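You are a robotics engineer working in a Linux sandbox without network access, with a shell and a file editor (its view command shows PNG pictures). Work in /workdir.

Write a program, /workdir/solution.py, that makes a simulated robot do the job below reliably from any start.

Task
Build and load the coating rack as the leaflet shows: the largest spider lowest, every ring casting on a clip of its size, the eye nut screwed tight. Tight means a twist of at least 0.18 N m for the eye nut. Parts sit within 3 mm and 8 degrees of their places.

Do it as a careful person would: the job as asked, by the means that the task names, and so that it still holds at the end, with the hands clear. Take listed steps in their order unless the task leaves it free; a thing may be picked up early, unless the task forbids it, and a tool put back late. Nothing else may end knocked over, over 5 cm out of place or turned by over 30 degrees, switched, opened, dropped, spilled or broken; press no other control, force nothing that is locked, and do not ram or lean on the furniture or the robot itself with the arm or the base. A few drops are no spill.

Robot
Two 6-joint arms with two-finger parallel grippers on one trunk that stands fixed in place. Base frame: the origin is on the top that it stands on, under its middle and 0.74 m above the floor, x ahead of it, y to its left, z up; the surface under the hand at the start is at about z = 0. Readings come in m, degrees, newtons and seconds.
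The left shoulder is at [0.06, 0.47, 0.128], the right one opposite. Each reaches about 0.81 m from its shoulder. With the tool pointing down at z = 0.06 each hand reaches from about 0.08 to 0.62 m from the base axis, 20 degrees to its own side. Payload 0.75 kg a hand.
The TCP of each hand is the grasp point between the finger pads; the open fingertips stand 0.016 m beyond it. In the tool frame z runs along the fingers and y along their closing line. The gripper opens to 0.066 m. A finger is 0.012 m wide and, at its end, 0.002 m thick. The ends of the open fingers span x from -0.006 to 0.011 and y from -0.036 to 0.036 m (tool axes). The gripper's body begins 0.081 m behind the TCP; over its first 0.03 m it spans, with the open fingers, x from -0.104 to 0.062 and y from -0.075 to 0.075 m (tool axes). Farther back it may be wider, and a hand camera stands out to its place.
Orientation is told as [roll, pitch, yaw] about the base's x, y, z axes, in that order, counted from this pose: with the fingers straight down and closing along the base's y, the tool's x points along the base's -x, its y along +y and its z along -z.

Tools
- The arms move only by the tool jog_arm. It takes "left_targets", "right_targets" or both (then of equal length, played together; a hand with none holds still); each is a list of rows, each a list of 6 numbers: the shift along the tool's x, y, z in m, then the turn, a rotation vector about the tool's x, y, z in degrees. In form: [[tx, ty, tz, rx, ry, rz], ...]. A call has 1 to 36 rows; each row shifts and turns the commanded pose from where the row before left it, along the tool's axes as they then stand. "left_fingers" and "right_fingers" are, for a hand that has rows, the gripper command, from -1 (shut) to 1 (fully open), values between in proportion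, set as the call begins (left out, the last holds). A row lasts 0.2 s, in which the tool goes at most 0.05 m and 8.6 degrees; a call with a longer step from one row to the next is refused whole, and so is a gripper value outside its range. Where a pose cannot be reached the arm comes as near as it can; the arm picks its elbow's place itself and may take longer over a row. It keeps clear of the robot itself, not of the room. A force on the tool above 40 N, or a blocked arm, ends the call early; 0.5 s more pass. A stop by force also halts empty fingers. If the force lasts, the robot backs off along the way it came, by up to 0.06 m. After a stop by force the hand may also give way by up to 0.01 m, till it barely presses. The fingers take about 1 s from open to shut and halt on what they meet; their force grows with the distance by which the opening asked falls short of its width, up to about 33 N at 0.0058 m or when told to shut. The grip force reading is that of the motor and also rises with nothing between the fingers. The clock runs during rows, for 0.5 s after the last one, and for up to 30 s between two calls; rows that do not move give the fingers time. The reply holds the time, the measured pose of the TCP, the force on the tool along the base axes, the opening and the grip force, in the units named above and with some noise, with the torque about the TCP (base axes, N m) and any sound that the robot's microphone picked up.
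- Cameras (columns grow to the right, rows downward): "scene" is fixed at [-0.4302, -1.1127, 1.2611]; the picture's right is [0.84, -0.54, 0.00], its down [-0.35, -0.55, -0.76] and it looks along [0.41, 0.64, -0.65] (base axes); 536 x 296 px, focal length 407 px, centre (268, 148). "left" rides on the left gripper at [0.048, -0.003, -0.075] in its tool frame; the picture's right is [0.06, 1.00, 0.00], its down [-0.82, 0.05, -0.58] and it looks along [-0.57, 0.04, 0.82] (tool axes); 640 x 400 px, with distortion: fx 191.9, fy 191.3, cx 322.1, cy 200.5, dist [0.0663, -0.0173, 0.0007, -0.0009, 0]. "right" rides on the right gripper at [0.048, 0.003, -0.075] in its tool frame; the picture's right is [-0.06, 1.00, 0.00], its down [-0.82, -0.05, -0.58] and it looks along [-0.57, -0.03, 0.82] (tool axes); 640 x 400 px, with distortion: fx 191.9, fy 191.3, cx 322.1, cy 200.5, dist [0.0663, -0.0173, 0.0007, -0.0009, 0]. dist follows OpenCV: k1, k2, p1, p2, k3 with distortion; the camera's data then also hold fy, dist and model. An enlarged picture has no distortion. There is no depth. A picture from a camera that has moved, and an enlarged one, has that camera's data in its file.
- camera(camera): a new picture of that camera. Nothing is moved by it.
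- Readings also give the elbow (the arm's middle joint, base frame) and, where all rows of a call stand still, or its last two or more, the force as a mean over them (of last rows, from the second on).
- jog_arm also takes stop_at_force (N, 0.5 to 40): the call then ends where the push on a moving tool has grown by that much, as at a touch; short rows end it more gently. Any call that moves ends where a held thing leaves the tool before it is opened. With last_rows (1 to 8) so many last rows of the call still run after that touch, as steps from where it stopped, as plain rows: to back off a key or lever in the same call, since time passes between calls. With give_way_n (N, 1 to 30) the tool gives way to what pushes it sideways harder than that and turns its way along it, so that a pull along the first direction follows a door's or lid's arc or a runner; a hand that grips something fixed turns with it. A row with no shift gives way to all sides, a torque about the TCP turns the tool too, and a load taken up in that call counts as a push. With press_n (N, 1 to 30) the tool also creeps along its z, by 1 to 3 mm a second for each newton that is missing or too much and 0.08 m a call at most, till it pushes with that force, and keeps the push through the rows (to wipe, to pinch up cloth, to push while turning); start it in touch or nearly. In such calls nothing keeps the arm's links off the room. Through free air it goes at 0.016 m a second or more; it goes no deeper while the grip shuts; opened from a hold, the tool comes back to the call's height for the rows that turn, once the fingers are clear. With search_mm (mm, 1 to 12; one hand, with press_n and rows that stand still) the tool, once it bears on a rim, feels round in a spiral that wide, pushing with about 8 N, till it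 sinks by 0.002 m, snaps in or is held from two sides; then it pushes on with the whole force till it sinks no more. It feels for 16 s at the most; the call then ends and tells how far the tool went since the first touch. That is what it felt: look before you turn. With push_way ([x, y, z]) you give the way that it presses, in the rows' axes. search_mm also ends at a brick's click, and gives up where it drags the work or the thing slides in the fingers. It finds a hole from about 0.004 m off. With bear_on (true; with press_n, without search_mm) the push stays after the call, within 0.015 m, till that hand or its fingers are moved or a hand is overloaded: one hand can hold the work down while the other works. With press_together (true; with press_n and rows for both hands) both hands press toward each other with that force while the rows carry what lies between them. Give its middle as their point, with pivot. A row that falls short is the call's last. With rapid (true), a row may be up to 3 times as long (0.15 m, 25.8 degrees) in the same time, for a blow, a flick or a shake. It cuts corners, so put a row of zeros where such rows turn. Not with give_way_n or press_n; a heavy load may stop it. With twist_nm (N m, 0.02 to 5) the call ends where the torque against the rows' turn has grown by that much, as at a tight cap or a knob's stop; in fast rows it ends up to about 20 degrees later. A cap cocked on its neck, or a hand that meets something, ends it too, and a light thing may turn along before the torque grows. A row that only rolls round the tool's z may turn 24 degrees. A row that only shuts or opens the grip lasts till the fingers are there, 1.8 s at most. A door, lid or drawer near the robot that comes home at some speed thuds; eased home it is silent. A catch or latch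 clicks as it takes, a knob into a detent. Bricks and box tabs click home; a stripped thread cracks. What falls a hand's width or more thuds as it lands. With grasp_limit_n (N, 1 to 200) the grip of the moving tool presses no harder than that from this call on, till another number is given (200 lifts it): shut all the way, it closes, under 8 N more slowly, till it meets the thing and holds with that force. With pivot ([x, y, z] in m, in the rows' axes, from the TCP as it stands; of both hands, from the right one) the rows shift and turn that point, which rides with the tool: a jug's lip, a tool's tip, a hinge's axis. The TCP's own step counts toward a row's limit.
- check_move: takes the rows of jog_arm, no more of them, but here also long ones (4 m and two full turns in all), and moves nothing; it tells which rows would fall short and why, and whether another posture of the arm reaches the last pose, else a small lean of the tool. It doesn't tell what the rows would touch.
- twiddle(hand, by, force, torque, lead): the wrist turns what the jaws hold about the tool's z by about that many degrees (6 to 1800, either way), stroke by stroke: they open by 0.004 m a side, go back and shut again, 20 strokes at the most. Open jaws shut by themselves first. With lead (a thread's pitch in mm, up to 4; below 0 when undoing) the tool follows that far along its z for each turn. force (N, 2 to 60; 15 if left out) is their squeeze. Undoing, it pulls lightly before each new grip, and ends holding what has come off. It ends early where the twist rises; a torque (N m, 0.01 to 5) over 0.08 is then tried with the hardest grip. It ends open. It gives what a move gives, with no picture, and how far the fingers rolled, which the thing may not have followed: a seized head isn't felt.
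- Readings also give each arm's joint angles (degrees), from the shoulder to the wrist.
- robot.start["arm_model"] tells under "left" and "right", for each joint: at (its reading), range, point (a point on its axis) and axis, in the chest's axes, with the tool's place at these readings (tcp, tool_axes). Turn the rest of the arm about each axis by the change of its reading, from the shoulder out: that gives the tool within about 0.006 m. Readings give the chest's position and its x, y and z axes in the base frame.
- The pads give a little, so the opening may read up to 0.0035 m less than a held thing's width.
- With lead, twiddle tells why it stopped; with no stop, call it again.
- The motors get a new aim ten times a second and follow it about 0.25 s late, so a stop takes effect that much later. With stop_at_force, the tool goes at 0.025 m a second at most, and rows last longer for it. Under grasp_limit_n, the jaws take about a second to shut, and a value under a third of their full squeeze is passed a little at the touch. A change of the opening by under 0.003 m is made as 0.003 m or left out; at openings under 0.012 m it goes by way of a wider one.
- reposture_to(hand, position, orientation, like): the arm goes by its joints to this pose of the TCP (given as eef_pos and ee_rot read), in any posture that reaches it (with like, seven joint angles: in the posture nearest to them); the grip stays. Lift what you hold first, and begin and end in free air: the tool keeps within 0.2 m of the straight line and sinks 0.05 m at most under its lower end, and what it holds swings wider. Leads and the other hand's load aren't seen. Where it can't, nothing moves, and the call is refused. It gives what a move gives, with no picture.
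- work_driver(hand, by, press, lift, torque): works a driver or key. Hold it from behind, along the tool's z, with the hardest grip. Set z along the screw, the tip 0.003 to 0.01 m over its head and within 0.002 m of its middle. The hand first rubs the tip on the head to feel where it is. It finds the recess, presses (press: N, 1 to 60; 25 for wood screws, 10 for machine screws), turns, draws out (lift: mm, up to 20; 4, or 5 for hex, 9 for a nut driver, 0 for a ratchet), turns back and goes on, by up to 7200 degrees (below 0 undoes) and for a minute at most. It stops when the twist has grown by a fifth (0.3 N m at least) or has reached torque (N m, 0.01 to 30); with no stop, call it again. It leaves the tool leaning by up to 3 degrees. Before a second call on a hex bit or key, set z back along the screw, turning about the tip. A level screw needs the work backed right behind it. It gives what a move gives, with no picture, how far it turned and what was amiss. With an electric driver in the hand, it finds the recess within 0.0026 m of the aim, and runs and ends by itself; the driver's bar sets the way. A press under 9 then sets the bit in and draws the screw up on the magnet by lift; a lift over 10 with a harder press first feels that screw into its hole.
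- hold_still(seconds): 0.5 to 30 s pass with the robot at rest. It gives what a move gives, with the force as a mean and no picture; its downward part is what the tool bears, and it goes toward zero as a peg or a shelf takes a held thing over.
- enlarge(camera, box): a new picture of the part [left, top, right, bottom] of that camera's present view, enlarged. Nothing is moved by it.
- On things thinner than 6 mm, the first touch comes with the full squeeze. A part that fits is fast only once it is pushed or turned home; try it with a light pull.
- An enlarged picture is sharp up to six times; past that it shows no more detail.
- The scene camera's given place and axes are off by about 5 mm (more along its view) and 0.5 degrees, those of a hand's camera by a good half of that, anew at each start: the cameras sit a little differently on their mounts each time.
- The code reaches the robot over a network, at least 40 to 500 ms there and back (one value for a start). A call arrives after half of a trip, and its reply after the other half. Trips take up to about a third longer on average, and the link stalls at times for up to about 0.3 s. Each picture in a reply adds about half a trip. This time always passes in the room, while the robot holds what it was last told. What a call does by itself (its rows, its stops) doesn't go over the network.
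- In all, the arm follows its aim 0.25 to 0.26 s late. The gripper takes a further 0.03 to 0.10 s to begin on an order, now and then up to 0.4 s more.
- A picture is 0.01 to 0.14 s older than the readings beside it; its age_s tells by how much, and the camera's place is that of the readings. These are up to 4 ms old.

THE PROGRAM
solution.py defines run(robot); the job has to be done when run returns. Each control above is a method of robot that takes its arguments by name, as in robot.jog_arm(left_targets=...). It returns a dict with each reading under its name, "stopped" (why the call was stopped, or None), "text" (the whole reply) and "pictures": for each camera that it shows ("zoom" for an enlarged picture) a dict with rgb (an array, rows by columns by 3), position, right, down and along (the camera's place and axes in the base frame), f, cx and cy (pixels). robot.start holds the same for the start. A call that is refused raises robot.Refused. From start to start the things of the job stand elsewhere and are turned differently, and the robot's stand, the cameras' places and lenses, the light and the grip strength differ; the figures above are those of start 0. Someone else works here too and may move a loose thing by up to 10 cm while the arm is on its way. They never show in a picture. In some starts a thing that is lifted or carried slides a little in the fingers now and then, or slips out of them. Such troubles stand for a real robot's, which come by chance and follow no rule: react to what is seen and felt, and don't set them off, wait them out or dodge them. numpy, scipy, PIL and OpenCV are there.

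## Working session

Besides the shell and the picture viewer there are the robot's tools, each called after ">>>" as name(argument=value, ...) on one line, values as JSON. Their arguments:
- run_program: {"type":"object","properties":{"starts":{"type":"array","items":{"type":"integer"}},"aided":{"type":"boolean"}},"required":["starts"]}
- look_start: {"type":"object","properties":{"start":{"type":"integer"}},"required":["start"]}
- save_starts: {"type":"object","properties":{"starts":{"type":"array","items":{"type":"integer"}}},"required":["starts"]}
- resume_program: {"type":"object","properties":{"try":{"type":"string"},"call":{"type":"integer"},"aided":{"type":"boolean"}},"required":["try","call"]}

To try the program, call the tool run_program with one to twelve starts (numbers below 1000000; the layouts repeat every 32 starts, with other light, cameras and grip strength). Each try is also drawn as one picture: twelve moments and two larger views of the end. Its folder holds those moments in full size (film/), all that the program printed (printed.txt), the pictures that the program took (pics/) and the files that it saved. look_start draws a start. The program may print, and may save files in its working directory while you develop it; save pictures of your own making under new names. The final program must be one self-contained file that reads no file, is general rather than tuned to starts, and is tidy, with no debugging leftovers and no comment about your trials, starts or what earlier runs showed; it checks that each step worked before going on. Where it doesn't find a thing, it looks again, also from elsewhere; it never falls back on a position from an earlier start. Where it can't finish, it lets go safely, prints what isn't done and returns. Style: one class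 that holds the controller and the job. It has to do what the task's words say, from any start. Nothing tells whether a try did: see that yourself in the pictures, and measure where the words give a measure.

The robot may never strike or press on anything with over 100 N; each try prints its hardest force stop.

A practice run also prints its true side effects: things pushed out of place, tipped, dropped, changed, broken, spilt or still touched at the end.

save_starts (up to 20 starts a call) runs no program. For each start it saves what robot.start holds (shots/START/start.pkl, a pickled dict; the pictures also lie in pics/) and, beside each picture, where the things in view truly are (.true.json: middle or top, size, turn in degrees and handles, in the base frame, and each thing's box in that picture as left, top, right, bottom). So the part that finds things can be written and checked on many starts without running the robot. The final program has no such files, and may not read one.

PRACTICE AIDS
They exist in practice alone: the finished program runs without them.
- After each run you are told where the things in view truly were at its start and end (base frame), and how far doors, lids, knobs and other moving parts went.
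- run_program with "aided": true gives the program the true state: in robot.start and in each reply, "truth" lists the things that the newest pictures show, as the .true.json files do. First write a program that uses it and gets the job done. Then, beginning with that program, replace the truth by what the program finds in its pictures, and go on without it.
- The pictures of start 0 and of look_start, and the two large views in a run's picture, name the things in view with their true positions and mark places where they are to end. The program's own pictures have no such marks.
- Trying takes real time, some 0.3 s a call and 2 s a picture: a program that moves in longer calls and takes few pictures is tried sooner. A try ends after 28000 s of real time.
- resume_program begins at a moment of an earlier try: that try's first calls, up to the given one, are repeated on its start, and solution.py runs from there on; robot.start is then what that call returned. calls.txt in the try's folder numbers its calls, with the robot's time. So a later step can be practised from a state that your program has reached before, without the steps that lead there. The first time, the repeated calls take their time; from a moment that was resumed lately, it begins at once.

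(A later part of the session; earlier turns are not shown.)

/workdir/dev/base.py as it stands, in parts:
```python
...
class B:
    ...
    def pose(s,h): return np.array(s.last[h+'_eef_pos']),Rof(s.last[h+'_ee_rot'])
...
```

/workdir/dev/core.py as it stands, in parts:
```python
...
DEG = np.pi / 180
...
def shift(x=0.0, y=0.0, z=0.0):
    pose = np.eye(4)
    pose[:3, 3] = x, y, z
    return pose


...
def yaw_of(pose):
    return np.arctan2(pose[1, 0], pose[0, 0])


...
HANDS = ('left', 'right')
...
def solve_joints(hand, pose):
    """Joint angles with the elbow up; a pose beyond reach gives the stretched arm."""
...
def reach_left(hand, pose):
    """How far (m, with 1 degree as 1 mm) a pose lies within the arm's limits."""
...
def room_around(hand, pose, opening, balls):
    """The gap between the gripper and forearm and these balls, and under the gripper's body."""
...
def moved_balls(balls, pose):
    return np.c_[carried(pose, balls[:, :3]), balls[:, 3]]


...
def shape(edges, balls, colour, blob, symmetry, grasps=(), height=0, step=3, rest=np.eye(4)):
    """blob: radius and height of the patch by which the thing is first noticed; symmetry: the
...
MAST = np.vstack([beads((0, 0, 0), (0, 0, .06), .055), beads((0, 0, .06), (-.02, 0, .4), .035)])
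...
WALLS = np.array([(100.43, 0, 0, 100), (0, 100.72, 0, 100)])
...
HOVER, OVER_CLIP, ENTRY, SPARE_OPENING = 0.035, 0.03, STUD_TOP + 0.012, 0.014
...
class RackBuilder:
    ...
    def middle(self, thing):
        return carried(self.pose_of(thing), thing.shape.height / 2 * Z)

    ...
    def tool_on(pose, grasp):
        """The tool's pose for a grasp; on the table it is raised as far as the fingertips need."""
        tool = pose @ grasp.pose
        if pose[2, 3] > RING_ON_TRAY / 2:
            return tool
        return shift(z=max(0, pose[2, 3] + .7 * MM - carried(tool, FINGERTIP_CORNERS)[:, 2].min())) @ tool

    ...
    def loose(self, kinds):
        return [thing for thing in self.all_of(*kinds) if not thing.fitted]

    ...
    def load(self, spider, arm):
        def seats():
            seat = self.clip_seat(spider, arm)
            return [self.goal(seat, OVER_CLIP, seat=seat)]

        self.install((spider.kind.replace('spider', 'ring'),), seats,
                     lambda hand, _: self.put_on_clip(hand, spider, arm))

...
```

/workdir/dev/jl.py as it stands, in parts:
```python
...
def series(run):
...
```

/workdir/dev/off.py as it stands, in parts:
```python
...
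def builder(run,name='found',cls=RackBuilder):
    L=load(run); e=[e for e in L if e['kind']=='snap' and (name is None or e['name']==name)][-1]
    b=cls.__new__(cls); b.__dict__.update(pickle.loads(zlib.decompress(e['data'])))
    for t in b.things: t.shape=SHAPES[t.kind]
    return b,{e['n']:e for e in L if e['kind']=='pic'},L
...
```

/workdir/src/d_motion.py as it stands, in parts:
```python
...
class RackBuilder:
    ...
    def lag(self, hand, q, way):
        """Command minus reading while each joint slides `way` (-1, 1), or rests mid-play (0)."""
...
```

View /workdir/view/a.png

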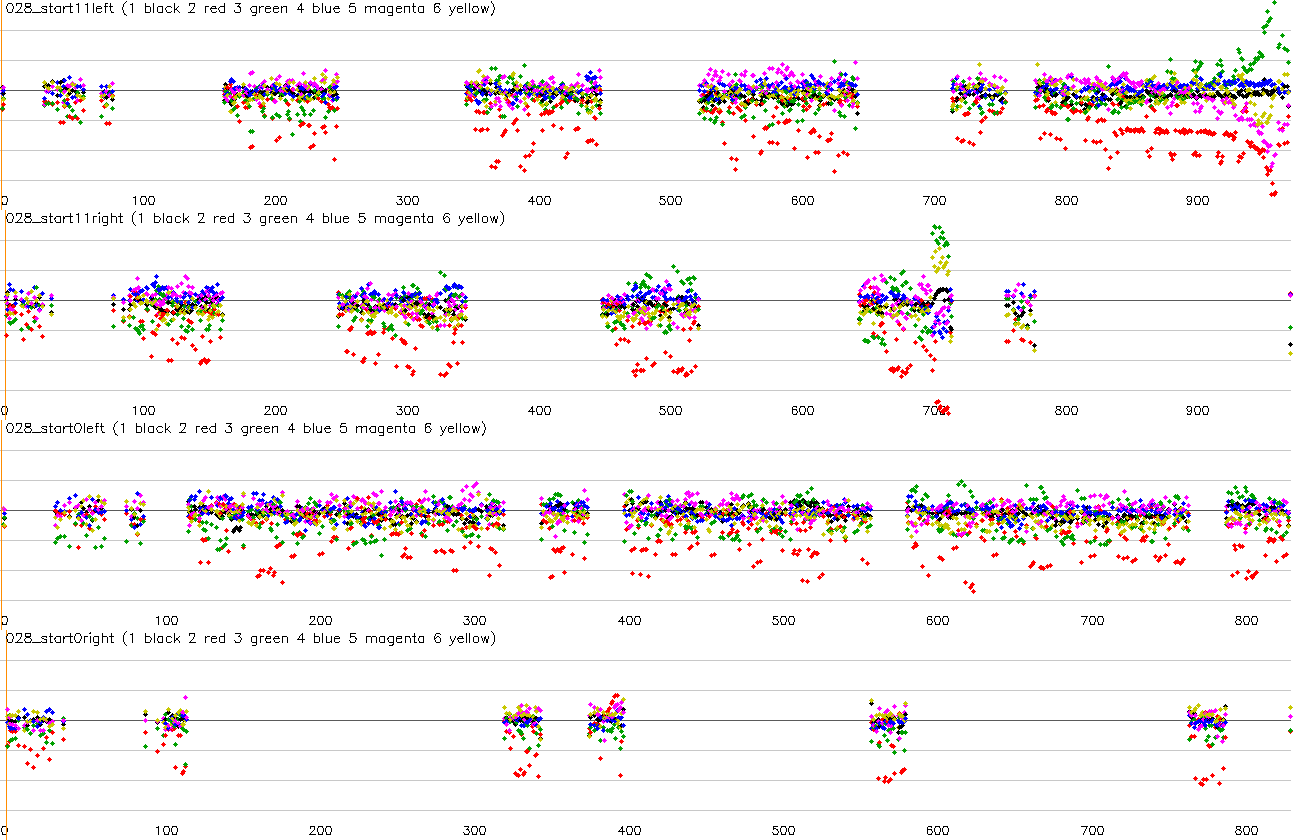

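```bash
cd /workdir && cat > dev/jl3.py <<'E'
from jl import *
S=[dict(s,run=r) for r in sys.argv[1:] for s in series(r)]
q=np.array([s['q'] for s in S])/DEG; lag=np.array([s['c']-s['q'] for s in S])/DEG
for j,edges in ((2,(15,30,33,36,40,45,50,60,80,100,120,140,170)),(4,(10,20,30,45,60,80,100,110,125))):
    print('joint',j+1)
    for a,b in zip(edges,edges[1:]):
        m=(q[:,j]>=a)&(q[:,j]<b)
        if m.sum(): print('  ',a,b,m.sum(),'median',np.median(lag[m],0),'std',lag[m].std(0))
E
python3 dev/jl3.py 028_start11 028_start0 028_start2 028_start7; python3 dev/jl.py 028_start11 903:939 | cut -c1-140
```

```text
joint 3
   15 30 1 median [-0.16 -2.69  2.38  0.3  -1.85 -0.85] std [0. 0. 0. 0. 0. 0.]
   30 33 3 median [-0.13 -2.67  2.29  0.19 -1.88 -0.3 ] std [0.02 0.32 0.44 0.55 0.52 0.99]
   33 36 6 median [-0.04 -3.16  2.77  0.13 -2.1  -0.12] std [0.05 0.65 1.66 0.05 1.1  0.46]
   36 40 2 median [ 0.14 -2.3   2.03  0.23 -1.75 -0.94] std [0.21 0.28 0.12 0.05 0.05 0.15]
   40 45 32 median [-0.01 -2.02  0.16  0.09 -0.22 -0.08] std [0.17 1.01 1.19 0.48 0.59 0.72]
   45 50 52 median [-0.1  -1.48  0.04  0.07 -0.22 -0.09] std [0.17 0.96 0.78 0.29 0.48 0.45]
   50 60 197 median [-0.15 -1.37 -0.    0.12 -0.18 -0.1 ] std [0.15 0.71 0.55 0.17 0.39 0.26]
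   60 80 309 median [-0.08 -1.01 -0.16  0.05 -0.05 -0.12] std [0.17 0.74 0.54 0.24 0.34 0.28]
   80 100 428 median [-0.04 -0.74 -0.19  0.02 -0.02 -0.09] std [0.18 0.72 0.47 0.2  0.29 0.29]
   100 120 482 median [-0.18 -0.41 -0.33 -0.    0.08 -0.2 ] std [0.25 0.55 0.43 0.22 0.26 0.32]
   120 140 272 median [-0.13 -0.53 -0.28 -0.08  0.11 -0.18] std [0.21 0.44 0.41 0.24 0.29 0.35]
   140 170 44 median [-0.13 -0.28 -0.52 -0.11  0.04 -0.13] std [0.23 0.36 0.39 0.26 0.31 0.34]
joint 5
   20 30 2 median [-0.16 -1.21  0.1   0.28 -0.49 -0.29] std [0.06 0.09 0.22 0.43 0.3  0.4 ]
   30 45 69 median [-0.12 -0.72 -0.24  0.06 -0.01 -0.21] std [0.19 0.58 0.37 0.31 0.28 0.39]
   45 60 536 median [-0.08 -0.58 -0.23 -0.   -0.   -0.11] std [0.21 0.68 0.45 0.23 0.31 0.32]
   60 80 742 median [-0.1  -0.69 -0.2   0.01  0.   -0.17] std [0.18 0.8  0.58 0.25 0.32 0.32]
   80 100 354 median [-0.13 -1.32 -0.2   0.07 -0.01 -0.12] std [0.2  0.71 0.58 0.19 0.39 0.29]
   100 110 101 median [-0.1  -0.51 -0.38 -0.01  0.08 -0.13] std [0.36 0.82 0.91 0.17 0.64 0.46]
   110 125 24 median [-0.16 -0.72 -0.63  0.1   0.12  0.05] std [0.17 0.74 1.1  0.18 0.72 0.33]
903 l  8 dc [-0.05  0.03  0.01  0.03 -0.06] dq [-0.03 -0.    0.01  0.06 -0.09] lag [-0.18 -1.36 -0.22  0.03  0.07]
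904 l  2 dc [0. 0. 0. 0. 0.] dq [ 0.05  0.03 -0.21 -0.21  0.25] lag [-0.23 -1.39 -0.    0.24 -0.18]
906 l 20 dc [ 0.01 -0.94  0.59  0.54 -0.35] dq [-0.06 -0.17 -0.07  0.56 -0.09] lag [-0.15 -2.16  0.65  0.22 -0.44]
907 l 19 dc [-0.08  0.08  0.13 -0.02 -0.01] dq [ 0.02 -0.01 -0.16 -0.01  0.26] lag [-0.25 -2.07  0.94  0.21 -0.71]
908 l  4 dc [-0.18 -0.54  0.13  0.17 -0.13] dq [-0.15 -0.44  0.62  0.06 -0.58] lag [-0.28 -2.18  0.45  0.32 -0.26]
909 l  4 dc [ 0.35  0.82  0.13 -0.22  0.24] dq [ 0.11  0.08 -0.1   0.04  0.43] lag [-0.03 -1.43  0.68  0.06 -0.44]
910 l  4 dc [-0.15 -0.82  0.14  0.04 -0.27] dq [ 0.   -0.06  0.05 -0.1  -0.  ] lag [-0.19 -2.19  0.77  0.19 -0.72]
911 l  4 dc [ 0.    0.83  0.14  0.21 -0.14] dq [-0.    0.04 -0.01  0.03 -0.23] lag [-0.19 -1.4   0.91  0.37 -0.62]
912 l  2 dc [0. 0. 0. 0. 0.] dq [ 0.02 -0.03  0.02  0.02 -0.08] lag [-0.21 -1.37  0.89  0.36 -0.54]
913 l  8 dc [ 0.02  0.   -0.82 -0.24  0.37] dq [-0.02  0.01  0.01  0.06 -0.01] lag [-0.16 -1.37  0.07  0.05 -0.16]
914 l  8 dc [-0.02  0.01  0.01  0.06 -0.01] dq [-0.03  0.02 -0.01  0.07  0.04] lag [-0.16 -1.38  0.08  0.04 -0.2 ]
915 l  8 dc [-0.03  0.02 -0.01  0.07  0.04] dq [-0.03  0.   -0.    0.07 -0.01] lag [-0.15 -1.37  0.07  0.05 -0.15]
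916 l  8 dc [-0.03  0.   -0.    0.07 -0.01] dq [ 0.01  0.07 -0.1  -0.03  0.12] lag [-0.2  -1.43  0.17  0.15 -0.29]
917 l  8 dc [ 0.01  0.06 -0.1  -0.03  0.12] dq [ 0.01  0.07 -0.12 -0.02  0.12] lag [-0.19 -1.44  0.19  0.13 -0.29]
918 l  8 dc [ 0.01  0.07 -0.12 -0.02  0.12] dq [-0.    0.02 -0.03 -0.    0.06] lag [-0.18 -1.39  0.11  0.12 -0.23]
919 l  8 dc [-0.    0.02 -0.03 -0.    0.06] dq [ 0.    0.09 -0.14 -0.03  0.13] lag [-0.19 -1.46  0.21  0.14 -0.3 ]
920 l  8 dc [ 0.    0.09 -0.14 -0.03  0.13] dq [ 0.02  0.11 -0.19 -0.05  0.18] lag [-0.21 -1.48  0.26  0.16 -0.35]
921 l  8 dc [ 0.02  0.11 -0.18 -0.05  0.18] dq [-0.01  0.08 -0.12  0.06  0.13] lag [-0.17 -1.45  0.19  0.05 -0.3 ]
922 l  2 dc [0. 0. 0. 0. 0.] dq [ 0.04 -0.02 -0.2  -0.21  0.27] lag [-0.21 -1.43  0.39  0.27 -0.58]
924 l 20 dc [ 0.12 -0.88  1.8  -0.02 -1.19] dq [-0.01 -0.1   1.34  0.03 -0.83] lag [-0.09 -2.21  0.85  0.22 -0.94]
925 l 19 dc [-0.06 -0.08 -0.3  -0.05  0.1 ] dq [-0.01 -0.22  0.04 -0.05 -0.13] lag [-0.14 -2.07  0.51  0.22 -0.7 ]
926 l  4 dc [-0.05 -0.51  0.49  0.28 -0.22] dq [ 0.01 -0.15  0.01  0.05 -0.15] lag [-0.19 -2.44  0.99  0.45 -0.77]
927 l  4 dc [ 0.01 -0.11  0.06  0.06 -0.13] dq [ 0.04 -0.18  0.22 -0.08 -0.15] lag [-0.23 -2.37  0.82  0.59 -0.75]
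928 l  2 dc [0. 0. 0. 0. 0.] dq [-0.   -0.14  0.2   0.46 -0.39] lag [-0.22 -2.23  0.62  0.13 -0.36]
929 l  8 dc [ 0.04  0.79 -0.52  0.06  0.09] dq [ 0.02  0.04 -0.07 -0.08  0.19] lag [-0.21 -1.48  0.17  0.27 -0.46]
930 l  8 dc [ 0.02  0.04 -0.07 -0.08  0.19] dq [-0.04  0.02 -0.05  0.02  0.13] lag [-0.15 -1.45  0.15  0.17 -0.4 ]
931 l  8 dc [-0.04  0.02 -0.05  0.02  0.13] dq [-0.04 -0.02  0.04  0.    0.01] lag [-0.15 -1.41  0.06  0.19 -0.28]
932 l  8 dc [-0.04 -0.02  0.04  0.    0.01] dq [-0.01  0.06 -0.11 -0.1   0.15] lag [-0.18 -1.5   0.21  0.29 -0.42]
933 l  8 dc [-0.01  0.06 -0.11 -0.1   0.15] dq [-0.01  0.09 -0.13 -0.09  0.11] lag [-0.18 -1.53  0.23  0.28 -0.38]
934 l  8 dc [-0.01  0.09 -0.13 -0.09  0.11] dq [-0.02  0.04 -0.07  0.01  0.1 ] lag [-0.16 -1.48  0.17  0.18 -0.37]
935 l  8 dc [-0.02  0.04 -0.07  0.01  0.1 ] dq [ 0.02  0.07 -0.11 -0.05  0.18] lag [-0.21 -1.51  0.21  0.24 -0.44]
936 l  8 dc [ 0.02  0.07 -0.11 -0.05  0.18] dq [ 0.04  0.21 -0.36 -0.12  0.32] lag [-0.23 -1.65  0.46  0.31 -0.59]
937 l  8 dc [ 0.04  0.21 -0.36 -0.12  0.32] dq [ 0.04  0.14 -0.25 -0.06  0.24] lag [-0.23 -1.59  0.35  0.25 -0.51]
938 l  2 dc [0. 0. 0. 0. 0.] dq [ 0.02 -0.16 -0.3   0.02  0.35] lag [-0.25 -1.43  0.65  0.24 -0.86]
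```

```bash
cd /workdir && python3 - <<'E'
import sys; sys.path.insert(0,'dev')
from jl import *
L=load('028_start11'); C={e['n']:e for e in L if e['kind']=='call'}
for s in series('028_start11'):
    if s['n'] in (300,301,560,561,705,708,709,710,712,718,719,720,866,867,904,906,907,922,924,925,938,940,941,945,954,957,960,968,970,971,973,978):
        r=C[s['n']]['r']; h=s['h']; j=np.delete(r[h+'_joint angles'],2)
        print(s['n'],h[0],'q',(s['q']/DEG).round(1),'q-told',s['q']/DEG-j,'lag',(s['c']-s['q'])/DEG,s['F'])
print(C[709]['r']['text'][:200])
E
```

```text
300 r q [55.4 29.8 50.4 -3.8 94.4 26.1] q-told [ 0.02 -0.04  0.07  0.04 -0.15  0.  ] lag [-0.15 -0.3  -1.2   0.32  0.21 -0.53] [-2.6, -4.2, -2.0]
301 r q [62.9 33.5 50.  -2.1 88.2  2.8] q-told [-0.01  0.02  0.01 -0.01 -0.04  0.03] lag [-0.22 -2.2   0.07  0.14 -0.23 -0.51] [2.1, 5.4, 1.9]
560 l q [ 61.2  36.2  54.  -11.4  83.2  65.3] q-told [ 0.01  0.04 -0.01 -0.02  0.02 -0.01] lag [-0.17 -0.6  -0.01  0.05 -0.04 -0.09] [0.0, 0.1, 0.6]
561 l q [ 61.3  36.2  56.8 -11.5  80.3  65.8] q-told [-0.04  0.04 -0.03 -0.01  0.05  0.1 ] lag [-0.17 -0.65 -0.25 -0.18  0.32 -0.03] [1.1, -2.7, 3.4]
705 r q [ 4.1 31.9 87.7  1.9 83.1  8.5] q-told [-0.01 -0.01 -0.04  0.07 -0.04  0.03] lag [-0.13 -0.19 -1.03 -0.42  0.47 -0.33] [-0.9, 0.6, 1.1]
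708 r q [ 81.   51.9  31.6 -58.   76.3  73.3] q-told [ 0.03 -0.13  0.15 -0.07 -0.13  0.17] lag [-0.13 -2.34  2.23 -0.93 -1.19  1.4 ] [0.3, -3.1, -0.6]
709 r q [ 86.1  59.6  43.3 -66.6  66.   92.5] q-told [ 0.01  0.11 -0.17 -0.01  0.12 -0.06] lag [ 0.05 -1.98  2.44 -1.08 -0.89  1.12] [0.2, 0.3, 0.0]
710 r q [ 86.1  62.   44.2 -68.6  64.3  95.9] q-told [ 0.04 -0.09  0.13 -0.11 -0.11  0.15] lag [ 0.15 -1.39  2.41 -0.78 -0.73  1.62] [-0.6, -0.9, 4.6]
712 r q [ 86.1  61.7  44.9 -68.8  63.9  96.7] q-told [ 0.02 -0.02  0.1  -0.1  -0.03  0.15] lag [ 0.3  -3.39  1.87 -0.68 -0.45  1.05] [0.7, 1.6, -1.0]
718 r q [ 86.3  61.5  45.1 -68.9  64.   97.3] q-told [-0.02  0.06 -0.15 -0.01  0.01  0.08] lag [ 0.36 -3.66  1.91 -1.06 -0.78  1.24] [-0.1, 1.5, -2.0]
719 r q [ 86.4  61.4  45.2 -69.3  64.   97.7] q-told [-0.03  0.09 -0.1  -0.05  0.08  0.06] lag [ 0.28 -3.59  1.86 -0.72 -0.75  0.86] [1.2, 4.9, -0.9]
720 r q [ 86.4  59.   41.6 -67.1  66.3  92.2] q-told [-0.04 -0.02  0.02 -0.03  0.03  0.08] lag [ 0.   -3.78  1.44 -0.36 -0.25  0.95] [0.0, 0.8, -0.9]
866 l q [ 61.7  33.8  52.5   0.1  91.3 -81.2] q-told [ 0.07  0.01 -0.03  0.03 -0.03  0.09] lag [-0.22 -1.3  -0.48 -0.04  0.3  -0.2 ] [2.2, -3.0, -2.1]
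867 l q [ 61.6  33.8  52.4   0.2  91.3 -99.8] q-told [ 0.04  0.02 -0.05  0.01  0.03  0.05] lag [-0.23 -1.36 -0.36 -0.03  0.17 -0.39] [-1.0, 1.8, -5.1]
904 l q [ 62.3  35.1  51.1  -1.9  93.3 -98.9] q-told [-0.01  0.03 -0.06  0.03  0.05  0.07] lag [-0.23 -1.39 -0.    0.24 -0.18  0.15] [-1.0, 0.7, -1.9]
906 l q [62.2 35.  51.1 -1.3 93.3 -9. ] q-told [ 0.02 -0.04  0.07 -0.01 -0.14  0.05] lag [-0.15 -2.16  0.65  0.22 -0.44  0.36] [0.3, -1.6, -0.3]
907 l q [62.2 35.  50.9 -1.3 93.5 80.7] q-told [ 0.04 -0.05  0.01 -0.12 -0.08  0.05] lag [-0.25 -2.07  0.94  0.21 -0.71  0.59] [1.7, -3.0, 1.4]
922 l q [ 62.2  35.   50.6  -1.4  94.1 -99.7] q-told [-0.01 -0.02 -0.01  0.03 -0.01 -0.02] lag [-0.21 -1.43  0.39  0.27 -0.58  0.15] [-1.3, 2.2, -2.3]
924 l q [62.2 34.9 51.9 -1.3 93.3 -9.6] q-told [-0.02 -0.02  0.04 -0.03 -0.04  0.1 ] lag [-0.09 -2.21  0.85  0.22 -0.94  0.29] [0.7, -1.6, -0.9]
925 l q [62.2 34.7 52.  -1.4 93.1 80.3] q-told [-0.02 -0.04 -0.03 -0.08 -0.07  0.1 ] lag [-0.14 -2.07  0.51  0.22 -0.7   0.33] [-0.1, 0.3, -1.9]
938 l q [ 62.2  34.7  51.   -1.4  94.2 -99.2] q-told [ 0.05 -0.02  0.1  -0.   -0.1   0.04] lag [-0.25 -1.43  0.65  0.24 -0.86  0.01] [-2.1, 1.9, -1.8]
940 l q [62.3 34.2 52.6 -1.4 92.6 -9.2] q-told [-0.02  0.06 -0.09 -0.02  0.1   0.11] lag [-0.07 -2.4   1.33  0.35 -0.97  0.49] [1.7, -2.5, 0.0]
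941 l q [62.3 34.  52.7 -1.1 92.8 80.8] q-told [-0.05  0.05 -0.03 -0.04 -0.   -0.01] lag [-0.14 -2.23  1.24  0.14 -0.99  0.44] [1.7, -4.6, 0.9]
945 l q [62.2 33.6 52.8 -1.1 93.  81. ] q-told [ 0.02 -0.02 -0.09 -0.03  0.03  0.05] lag [-0.02 -0.58  0.64  0.18 -0.63  0.28] [0.1, 0.2, 0.0]
954 l q [ 62.   37.   47.   -1.2  98.4 -76.9] q-told [ 0.04  0.03 -0.09  0.01 -0.01  0.03] lag [-0.07 -1.95  1.    0.17 -1.18 -1.14] [-1.6, 2.0, -4.9]
957 l q [ 62.   38.9  43.7  -1.1 101.5 -83.1] q-told [-0.02 -0.15  0.11  0.07 -0.09  0.04] lag [-0.14 -2.05  1.2   0.14 -1.44 -1.11] [-2.8, 4.6, -11.7]
960 l q [ 61.2  40.7  38.9  -1.3 105.  -90.7] q-told [ 0.03  0.11 -0.2   0.02  0.18  0.09] lag [ 0.34 -2.02  1.91  0.18 -1.71 -0.79] [-2.2, 5.3, -7.1]
968 l q [  60.5   42.7   33.9   -1.4  106.7 -107.9] q-told [-0.05  0.11 -0.19  0.07  0.12  0.08] lag [ 0.02 -3.42  3.1   0.1  -2.14  0.08] [-0.1, 0.1, -2.3]
970 l q [60.4  6.4 62.7  1.8 95.6 61.1] q-told [-0.03 -0.02 -0.01  0.05 -0.03  0.03] lag [-0.09 -1.83  1.42  0.04 -1.07  0.29] [0.5, -1.4, -2.0]
971 l q [60.4  6.4 62.6  1.9 95.8 61.1] q-told [ 0.02  0.01 -0.1  -0.01  0.02  0.05] lag [-0.13 -1.86  1.51 -0.09 -1.31  0.28] [0.4, 0.3, -0.4]
973 l q [ 55.7  12.6  52.9  -0.1 110.5  57.9] q-told [-0.01 -0.01 -0.04 -0.06  0.01  0.1 ] lag [-0.24 -1.3   1.82  0.17 -1.36  0.05] [-1.8, 3.4, -2.5]
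978 l q [  1.3 -31.  110.   -1.  100.1   3.3] q-told [-0.02  0.02 -0.04  0.03 -0.03  0.01] lag [-0.55 -0.88  0.92 -0.04 -0.53 -0.08] [0.8, 0.1, -0.5]
time_s: 1310.2
left_eef_pos: [0.2518, 0.4692, 0.2678]
left_ee_rot: [1.1, -0.5, 2.5]
left_wrist_force: [0.2, 1.0, -0.9]
left_mean force: [0.17, 0.16, -0.08]
left_torque: [0.01, 0.01, -0.01]
left_grippe
```

```bash
cd /workdir && cat > dev/q2.py <<'E'
from off import *
import core
def gaps(hand,pose,opening,b,thing):
    out=[]
    for o in [('mast',MAST),('walls',WALLS+(*b.stand.pose[:3,3],0))]+[(t.kind,moved_balls(t.shape.balls,t.pose)) for t in b.things if t is not thing]:
        out.append((room_around(hand,pose,opening,o[1]),o[0]))
    return min(out)
for run,kind in (('028_start0','lying nut'),('028_start2','large ring'),('028_start7','large ring')):
    b,P,L=builder(run,None); t=b.loose((kind,))[0]; print(run,t.pose[:3,3],yaw_of(t.pose)/DEG, b.middle(t))
    for h in HANDS:
        for k,g in enumerate(t.shape.grasps):
            p=b.tool_on(t.pose,g); r=min(reach_left(h,q) for q in (p,shift(z=HOVER)@p))
            if r>-.012 and k%2==0: print('  ',h,k,'tilt %.0f'%(np.arccos(-p[2,2])/DEG),'reach %.0f'%(r*1e3),'q',(solve_joints(h,p)/DEG).round(),'room %.4f %s'%gaps(h,p,g.width+SPARE_OPENING,b,t))
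E
python3 dev/q2.py | cut -c1-130
```

```text
028_start0 [ 0.6  -0.14  0.01] -166.17938186788214 [ 0.59 -0.11  0.01]
028_start2 [0.22 0.1  0.02] 31.726416047613228 [0.22 0.1  0.02]
   left 0 tilt 51 reach 31 q [ 87.  35.  94. -43.  84. 137.] room -0.0047 tray
   left 2 tilt 41 reach 36 q [ 84.  30.  96. -37.  77. 132.] room -0.0055 tray
   left 4 tilt 31 reach 40 q [ 80.  26.  99. -30.  70. 126.] room -0.0052 tray
   left 6 tilt 21 reach 44 q [ 76.  22. 101. -22.  64. 119.] room -0.0037 tray
   left 8 tilt 11 reach 46 q [ 71.  20. 103. -12.  60. 109.] room -0.0013 tray
   left 10 tilt 1 reach 45 q [ 66.  18. 105.  -1.  57.  98.] room 0.0015 tray
   left 12 tilt 10 reach 44 q [ 61.  18. 106.  11.  56.  86.] room 0.0028 tray
   left 14 tilt 20 reach 45 q [ 56.  19. 106.  23.  57.  74.] room 0.0024 tray
   left 16 tilt 29 reach 45 q [ 51.  21. 106.  34.  61.  63.] room 0.0001 tray
   left 18 tilt 39 reach 41 q [ 47.  25. 106.  43.  66.  54.] room -0.0030 small ring
   left 20 tilt 49 reach 37 q [ 43.  29. 105.  51.  72.  47.] room -0.0116 tray
   left 22 tilt 44 reach 39 q [  46.   26.  106.   47.   69. -129.] room -0.0038 tray
   left 24 tilt 34 reach 44 q [  50.   22.  106.   39.   63. -121.] room -0.0014 tray
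   left 26 tilt 25 reach 46 q [  54.   20.  106.   29.   59. -111.] room 0.0014 tray
   left 28 tilt 15 reach 44 q [ 59.  18. 106.  18.  56. -99.] room 0.0028 tray
   left 30 tilt 5 reach 44 q [ 64.  18. 105.   5.  56. -87.] room 0.0024 tray
   left 32 tilt 6 reach 46 q [ 70.  19. 104.  -7.  58. -75.] room 0.0002 tray
   left 34 tilt 16 reach 45 q [ 75.  21. 102. -17.  62. -65.] room -0.0026 tray
   left 36 tilt 26 reach 41 q [ 79.  24. 100. -26.  67. -57.] room -0.0046 tray
   left 38 tilt 36 reach 37 q [ 83.  28.  97. -34.  74. -50.] room -0.0055 tray
   left 40 tilt 46 reach 33 q [ 86.  33.  95. -40.  80. -45.] room -0.0068 mast
   right 0 tilt 51 reach 27 q [ 87.  39.  84. -66.  45. 100.] room -0.0047 tray
   right 2 tilt 41 reach 27 q [ 85.  39.  78. -47.  46.  81.] room -0.0055 tray
   right 4 tilt 31 reach 25 q [ 82.  41.  71. -30.  52.  66.] room -0.0052 tray
   right 6 tilt 21 reach 21 q [ 79.  45.  61. -18.  62.  54.] room -0.0037 tray
   right 8 tilt 11 reach 14 q [77. 51. 47. -8. 75. 47.] room -0.0013 tray
   right 32 tilt 6 reach 5 q [  76.   54.   41.   -4.   81. -135.] room 0.0002 tray
   right 34 tilt 16 reach 19 q [  78.   47.   57.  -13.   67. -129.] room -0.0026 tray
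   right 36 tilt 26 reach 24 q [  81.   42.   68.  -24.   56. -120.] room -0.0046 tray
   right 38 tilt 36 reach 26 q [  84.   40.   76.  -39.   48. -106.] room -0.0055 tray
   right 40 tilt 46 reach 27 q [ 86.  39.  82. -57.  44. -88.] room -0.0068 mast
028_start7 [0.12 0.02 0.02] -3.099421435274327 [0.12 0.02 0.02]
   left 0 tilt 51 reach 17 q [103.  34.  95. -53.  73. 127.] room -0.0480 mast
   left 2 tilt 41 reach 20 q [100.  30.  96. -45.  67. 120.] room -0.0383 mast
   left 4 tilt 31 reach 24 q [ 96.  27.  96. -35.  63. 111.] room -0.0378 mast
   left 6 tilt 21 reach 28 q [ 92.  26.  95. -24.  60. 101.] room -0.0268 mast
   left 8 tilt 11 reach 33 q [ 87.  25.  94. -12.  60.  90.] room -0.0040 mast
   left 10 tilt 1 reach 37 q [83. 26. 92. -1. 61. 80.] room 0.0006 tray
   left 12 tilt 9 reach 39 q [78. 27. 90. 10. 65. 70.] room 0.0019 tray
   left 14 tilt 19 reach 36 q [74. 30. 88. 20. 69. 63.] room 0.0013 tray
   left 16 tilt 29 reach 32 q [70. 34. 85. 28. 75. 56.] room -0.0010 tray
   left 18 tilt 39 reach 28 q [67. 38. 82. 35. 82. 52.] room -0.0038 tray
   left 20 tilt 49 reach 23 q [64. 43. 78. 42. 89. 48.] room -0.0117 tray
   left 22 tilt 44 reach 27 q [  66.   39.   81.   39.   85. -130.] room -0.0048 tray
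   left 24 tilt 34 reach 31 q [  69.   35.   84.   32.   78. -126.] room -0.0025 tray
   left 26 tilt 24 reach 35 q [  73.   31.   87.   24.   72. -120.] room 0.0004 tray
   left 28 tilt 14 reach 38 q [  77.   28.   89.   15.   67. -113.] room -0.0046 mast
   left 30 tilt 4 reach 39 q [  81.   26.   92.    5.   63. -104.] room -0.0276 mast
   left 32 tilt 6 reach 34 q [ 86.  25.  94.  -6.  60. -94.] room -0.0291 mast
   left 34 tilt 16 reach 30 q [ 90.  25.  95. -18.  60. -83.] room -0.0295 mast
   left 36 tilt 26 reach 25 q [ 95.  27.  96. -30.  61. -73.] room -0.0399 mast
   left 38 tilt 36 reach 21 q [ 99.  29.  96. -40.  65. -63.] room -0.0499 mast
   left 40 tilt 46 reach 18 q [102.  32.  96. -49.  70. -55.] room -0.0500 mast
   right 0 tilt 51 reach 18 q [102.  44.  75. -49.  83. 121.] room -0.0480 mast
   right 2 tilt 41 reach 21 q [ 99.  41.  76. -41.  78. 116.] room -0.0663 mast
   right 4 tilt 31 reach 25 q [ 95.  38.  77. -32.  73. 110.] room -0.0467 mast
   right 6 tilt 21 reach 28 q [ 92.  36.  77. -22.  70. 103.] room -0.0268 mast
   right 8 tilt 11 reach 31 q [ 88.  35.  77. -11.  69.  95.] room -0.0040 mast
   right 10 tilt 1 reach 31 q [83. 35. 77. -1. 69. 87.] room 0.0006 tray
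   right 12 tilt 9 reach 30 q [79. 36. 76. 10. 71. 79.] room 0.0019 tray
   right 14 tilt 19 reach 29 q [75. 37. 74. 20. 74. 72.] room 0.0013 tray
   right 16 tilt 29 reach 26 q [72. 40. 73. 29. 78. 66.] room -0.0010 tray
   right 18 tilt 39 reach 22 q [68. 44. 70. 37. 83. 61.] room -0.0038 tray
   right 20 tilt 49 reach 18 q [66. 48. 68. 45. 88. 58.] room -0.0117 tray
   right 22 tilt 44 reach 21 q [  67.   45.   70.   41.   85. -120.] room -0.0048 tray
   right 24 tilt 34 reach 25 q [  70.   41.   72.   33.   80. -116.] room -0.0025 tray
   right 26 tilt 24 reach 28 q [  74.   38.   74.   24.   75. -111.] room 0.0004 tray
   right 28 tilt 14 reach 30 q [  78.   36.   75.   15.   72. -104.] room -0.0046 mast
   right 30 tilt 4 reach 31 q [ 82.  35.  77.   5.  70. -97.] room -0.0276 mast
   right 32 tilt 6 reach 31 q [ 86.  35.  77.  -6.  69. -88.] room -0.0291 mast
   right 34 tilt 16 reach 30 q [ 90.  35.  77. -17.  70. -80.] room -0.0295 mast
   right 36 tilt 26 reach 26 q [ 94.  37.  77. -27.  72. -73.] room -0.0399 mast
   right 38 tilt 36 reach 22 q [ 98.  40.  77. -36.  75. -66.] room -0.0604 mast
   right 40 tilt 46 reach 19 q [101.  43.  75. -45.  80. -61.] room -0.0510 mast
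```

View /workdir/runs/028_start7/film.png

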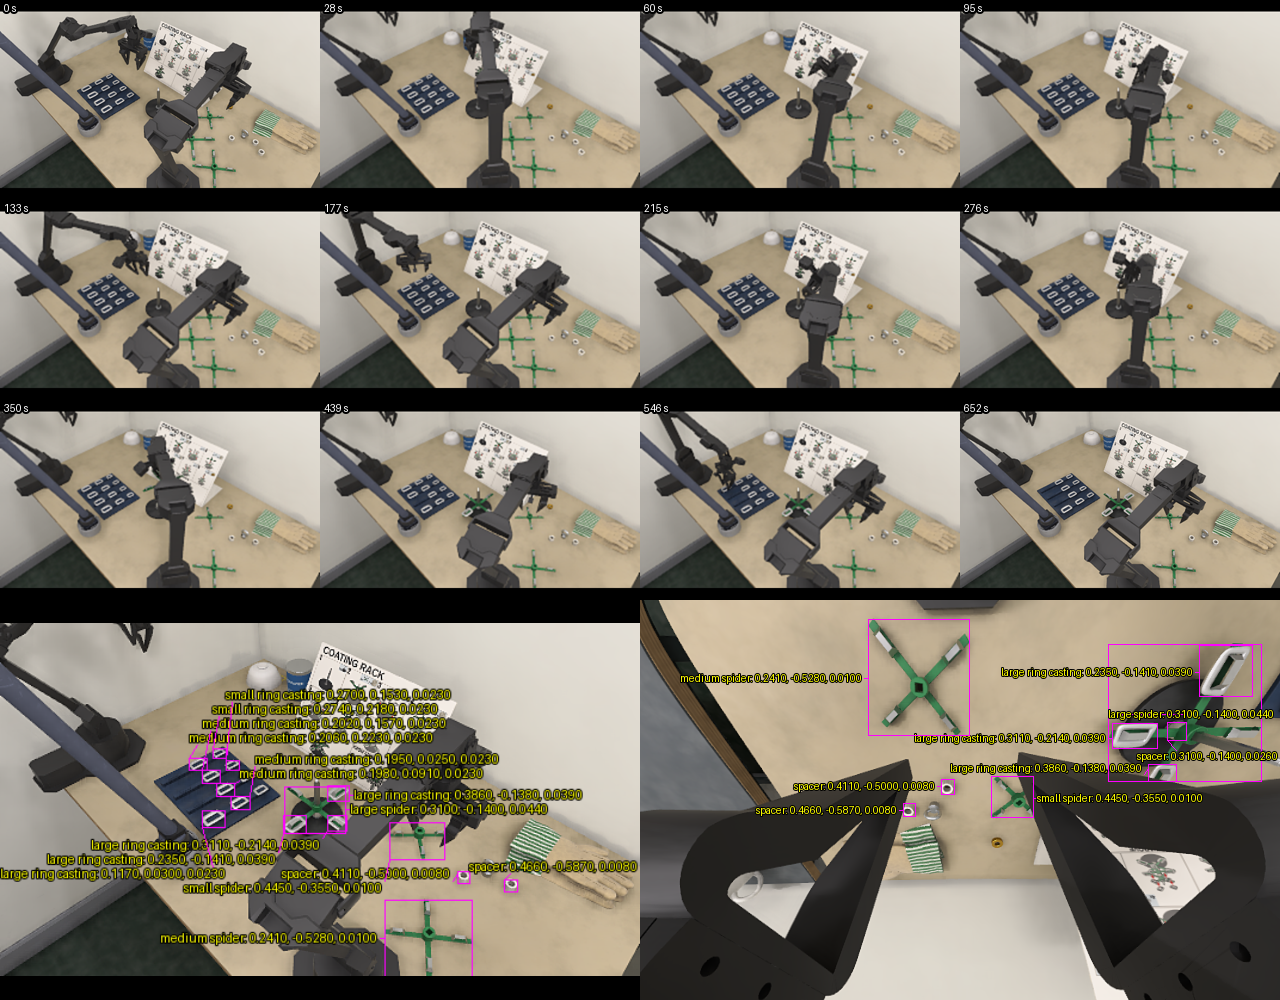

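```bash
cd /workdir && python3 dev/v.py 028_start0 list 156:162; python3 dev/v.py 028_start7 list 133:140; python3 dev/v.py 028_start0 159,160,161,162 4 .5; cp view/a.png view/b.png; python3 dev/v.py 028_start7 136,137,138,139,140 4 .5 2>/dev/null || python3 dev/v.py 028_start7 136:140 4 .5; python3 - <<'E'
import sys; sys.path.insert(0,'/workdir/dev')
from off import *
a=cv2.imread('view/a.png'); b=cv2.imread('view/b.png'); cv2.imwrite('view/a.png',np.vstack([b,a[:,:b.shape[1]]]))
import glob,os
for run in sorted(glob.glob('runs/0[12]*')):
    if not os.path.exists(run+'/log.pkl'): continue
    L=load(run[5:]); P={e['n']:e for e in L if e['kind']=='pic'}
    for e in L:
        if e['kind']=='fit' and 'nut' in e['what'] and e['share']>.72 and e['count']>25 and P[e['n']]['truth'] and 'dist' not in P[e['n']]['pic']:
            t=[t for t in P[e['n']]['truth'] if 'nut' in t['name']]
            if t and e['pose'][2,2]>.9 and e['pose'][2,3]<.01: print(run[5:],e['n'],(e['pose'][:3,3]*1e3).round(1),t[0].get('centre'),t[0]['tilt'],'cam dist %.0f'%(norm(P[e['n']]['cam'][:3,3]-e['pose'][:3,3])*1e3))
E
```

```text
159 l z6.1 spacer 0.00 0 (316,156,18)
160 l z2.5 spacer 0.25 12 (315,153,124); spacer 0.23 11 (318,159,130); spacer 0.21 4 (315,155,38)
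162 l z6.0 spacer 0.94 33 (315,157,19)
136 r z6.0 spacer 0.00 0 (310,-146,18)
137 r z2.5 spacer 0.50 22 (314,-143,127); spacer 0.37 15 (315,-148,122); spacer 0.31 15 (312,-147,129)
140 r z5.9 spacer 0.86 30 (309,-149,19)Traceback (most recent call last):
  File "/workdir/dev/v.py", line 24, in <module>
    im=picture(P[n])['rgb'][:,:,::-1]; im=cv2.copyMakeBorder(im,0,max(0,400-im.shape[0]),0,max(0,640-im.shape[1]),0)[:400,:640]
               ~^^^
KeyError: 161
Traceback (most recent call last):
  File "<stdin>", line 3, in <module>
ValueError: all the input array dimensions except for the concatenation axis must match exactly, but along dimension 1, the array at index 0 has size 1300 and the array at index 1 has size 1280
```

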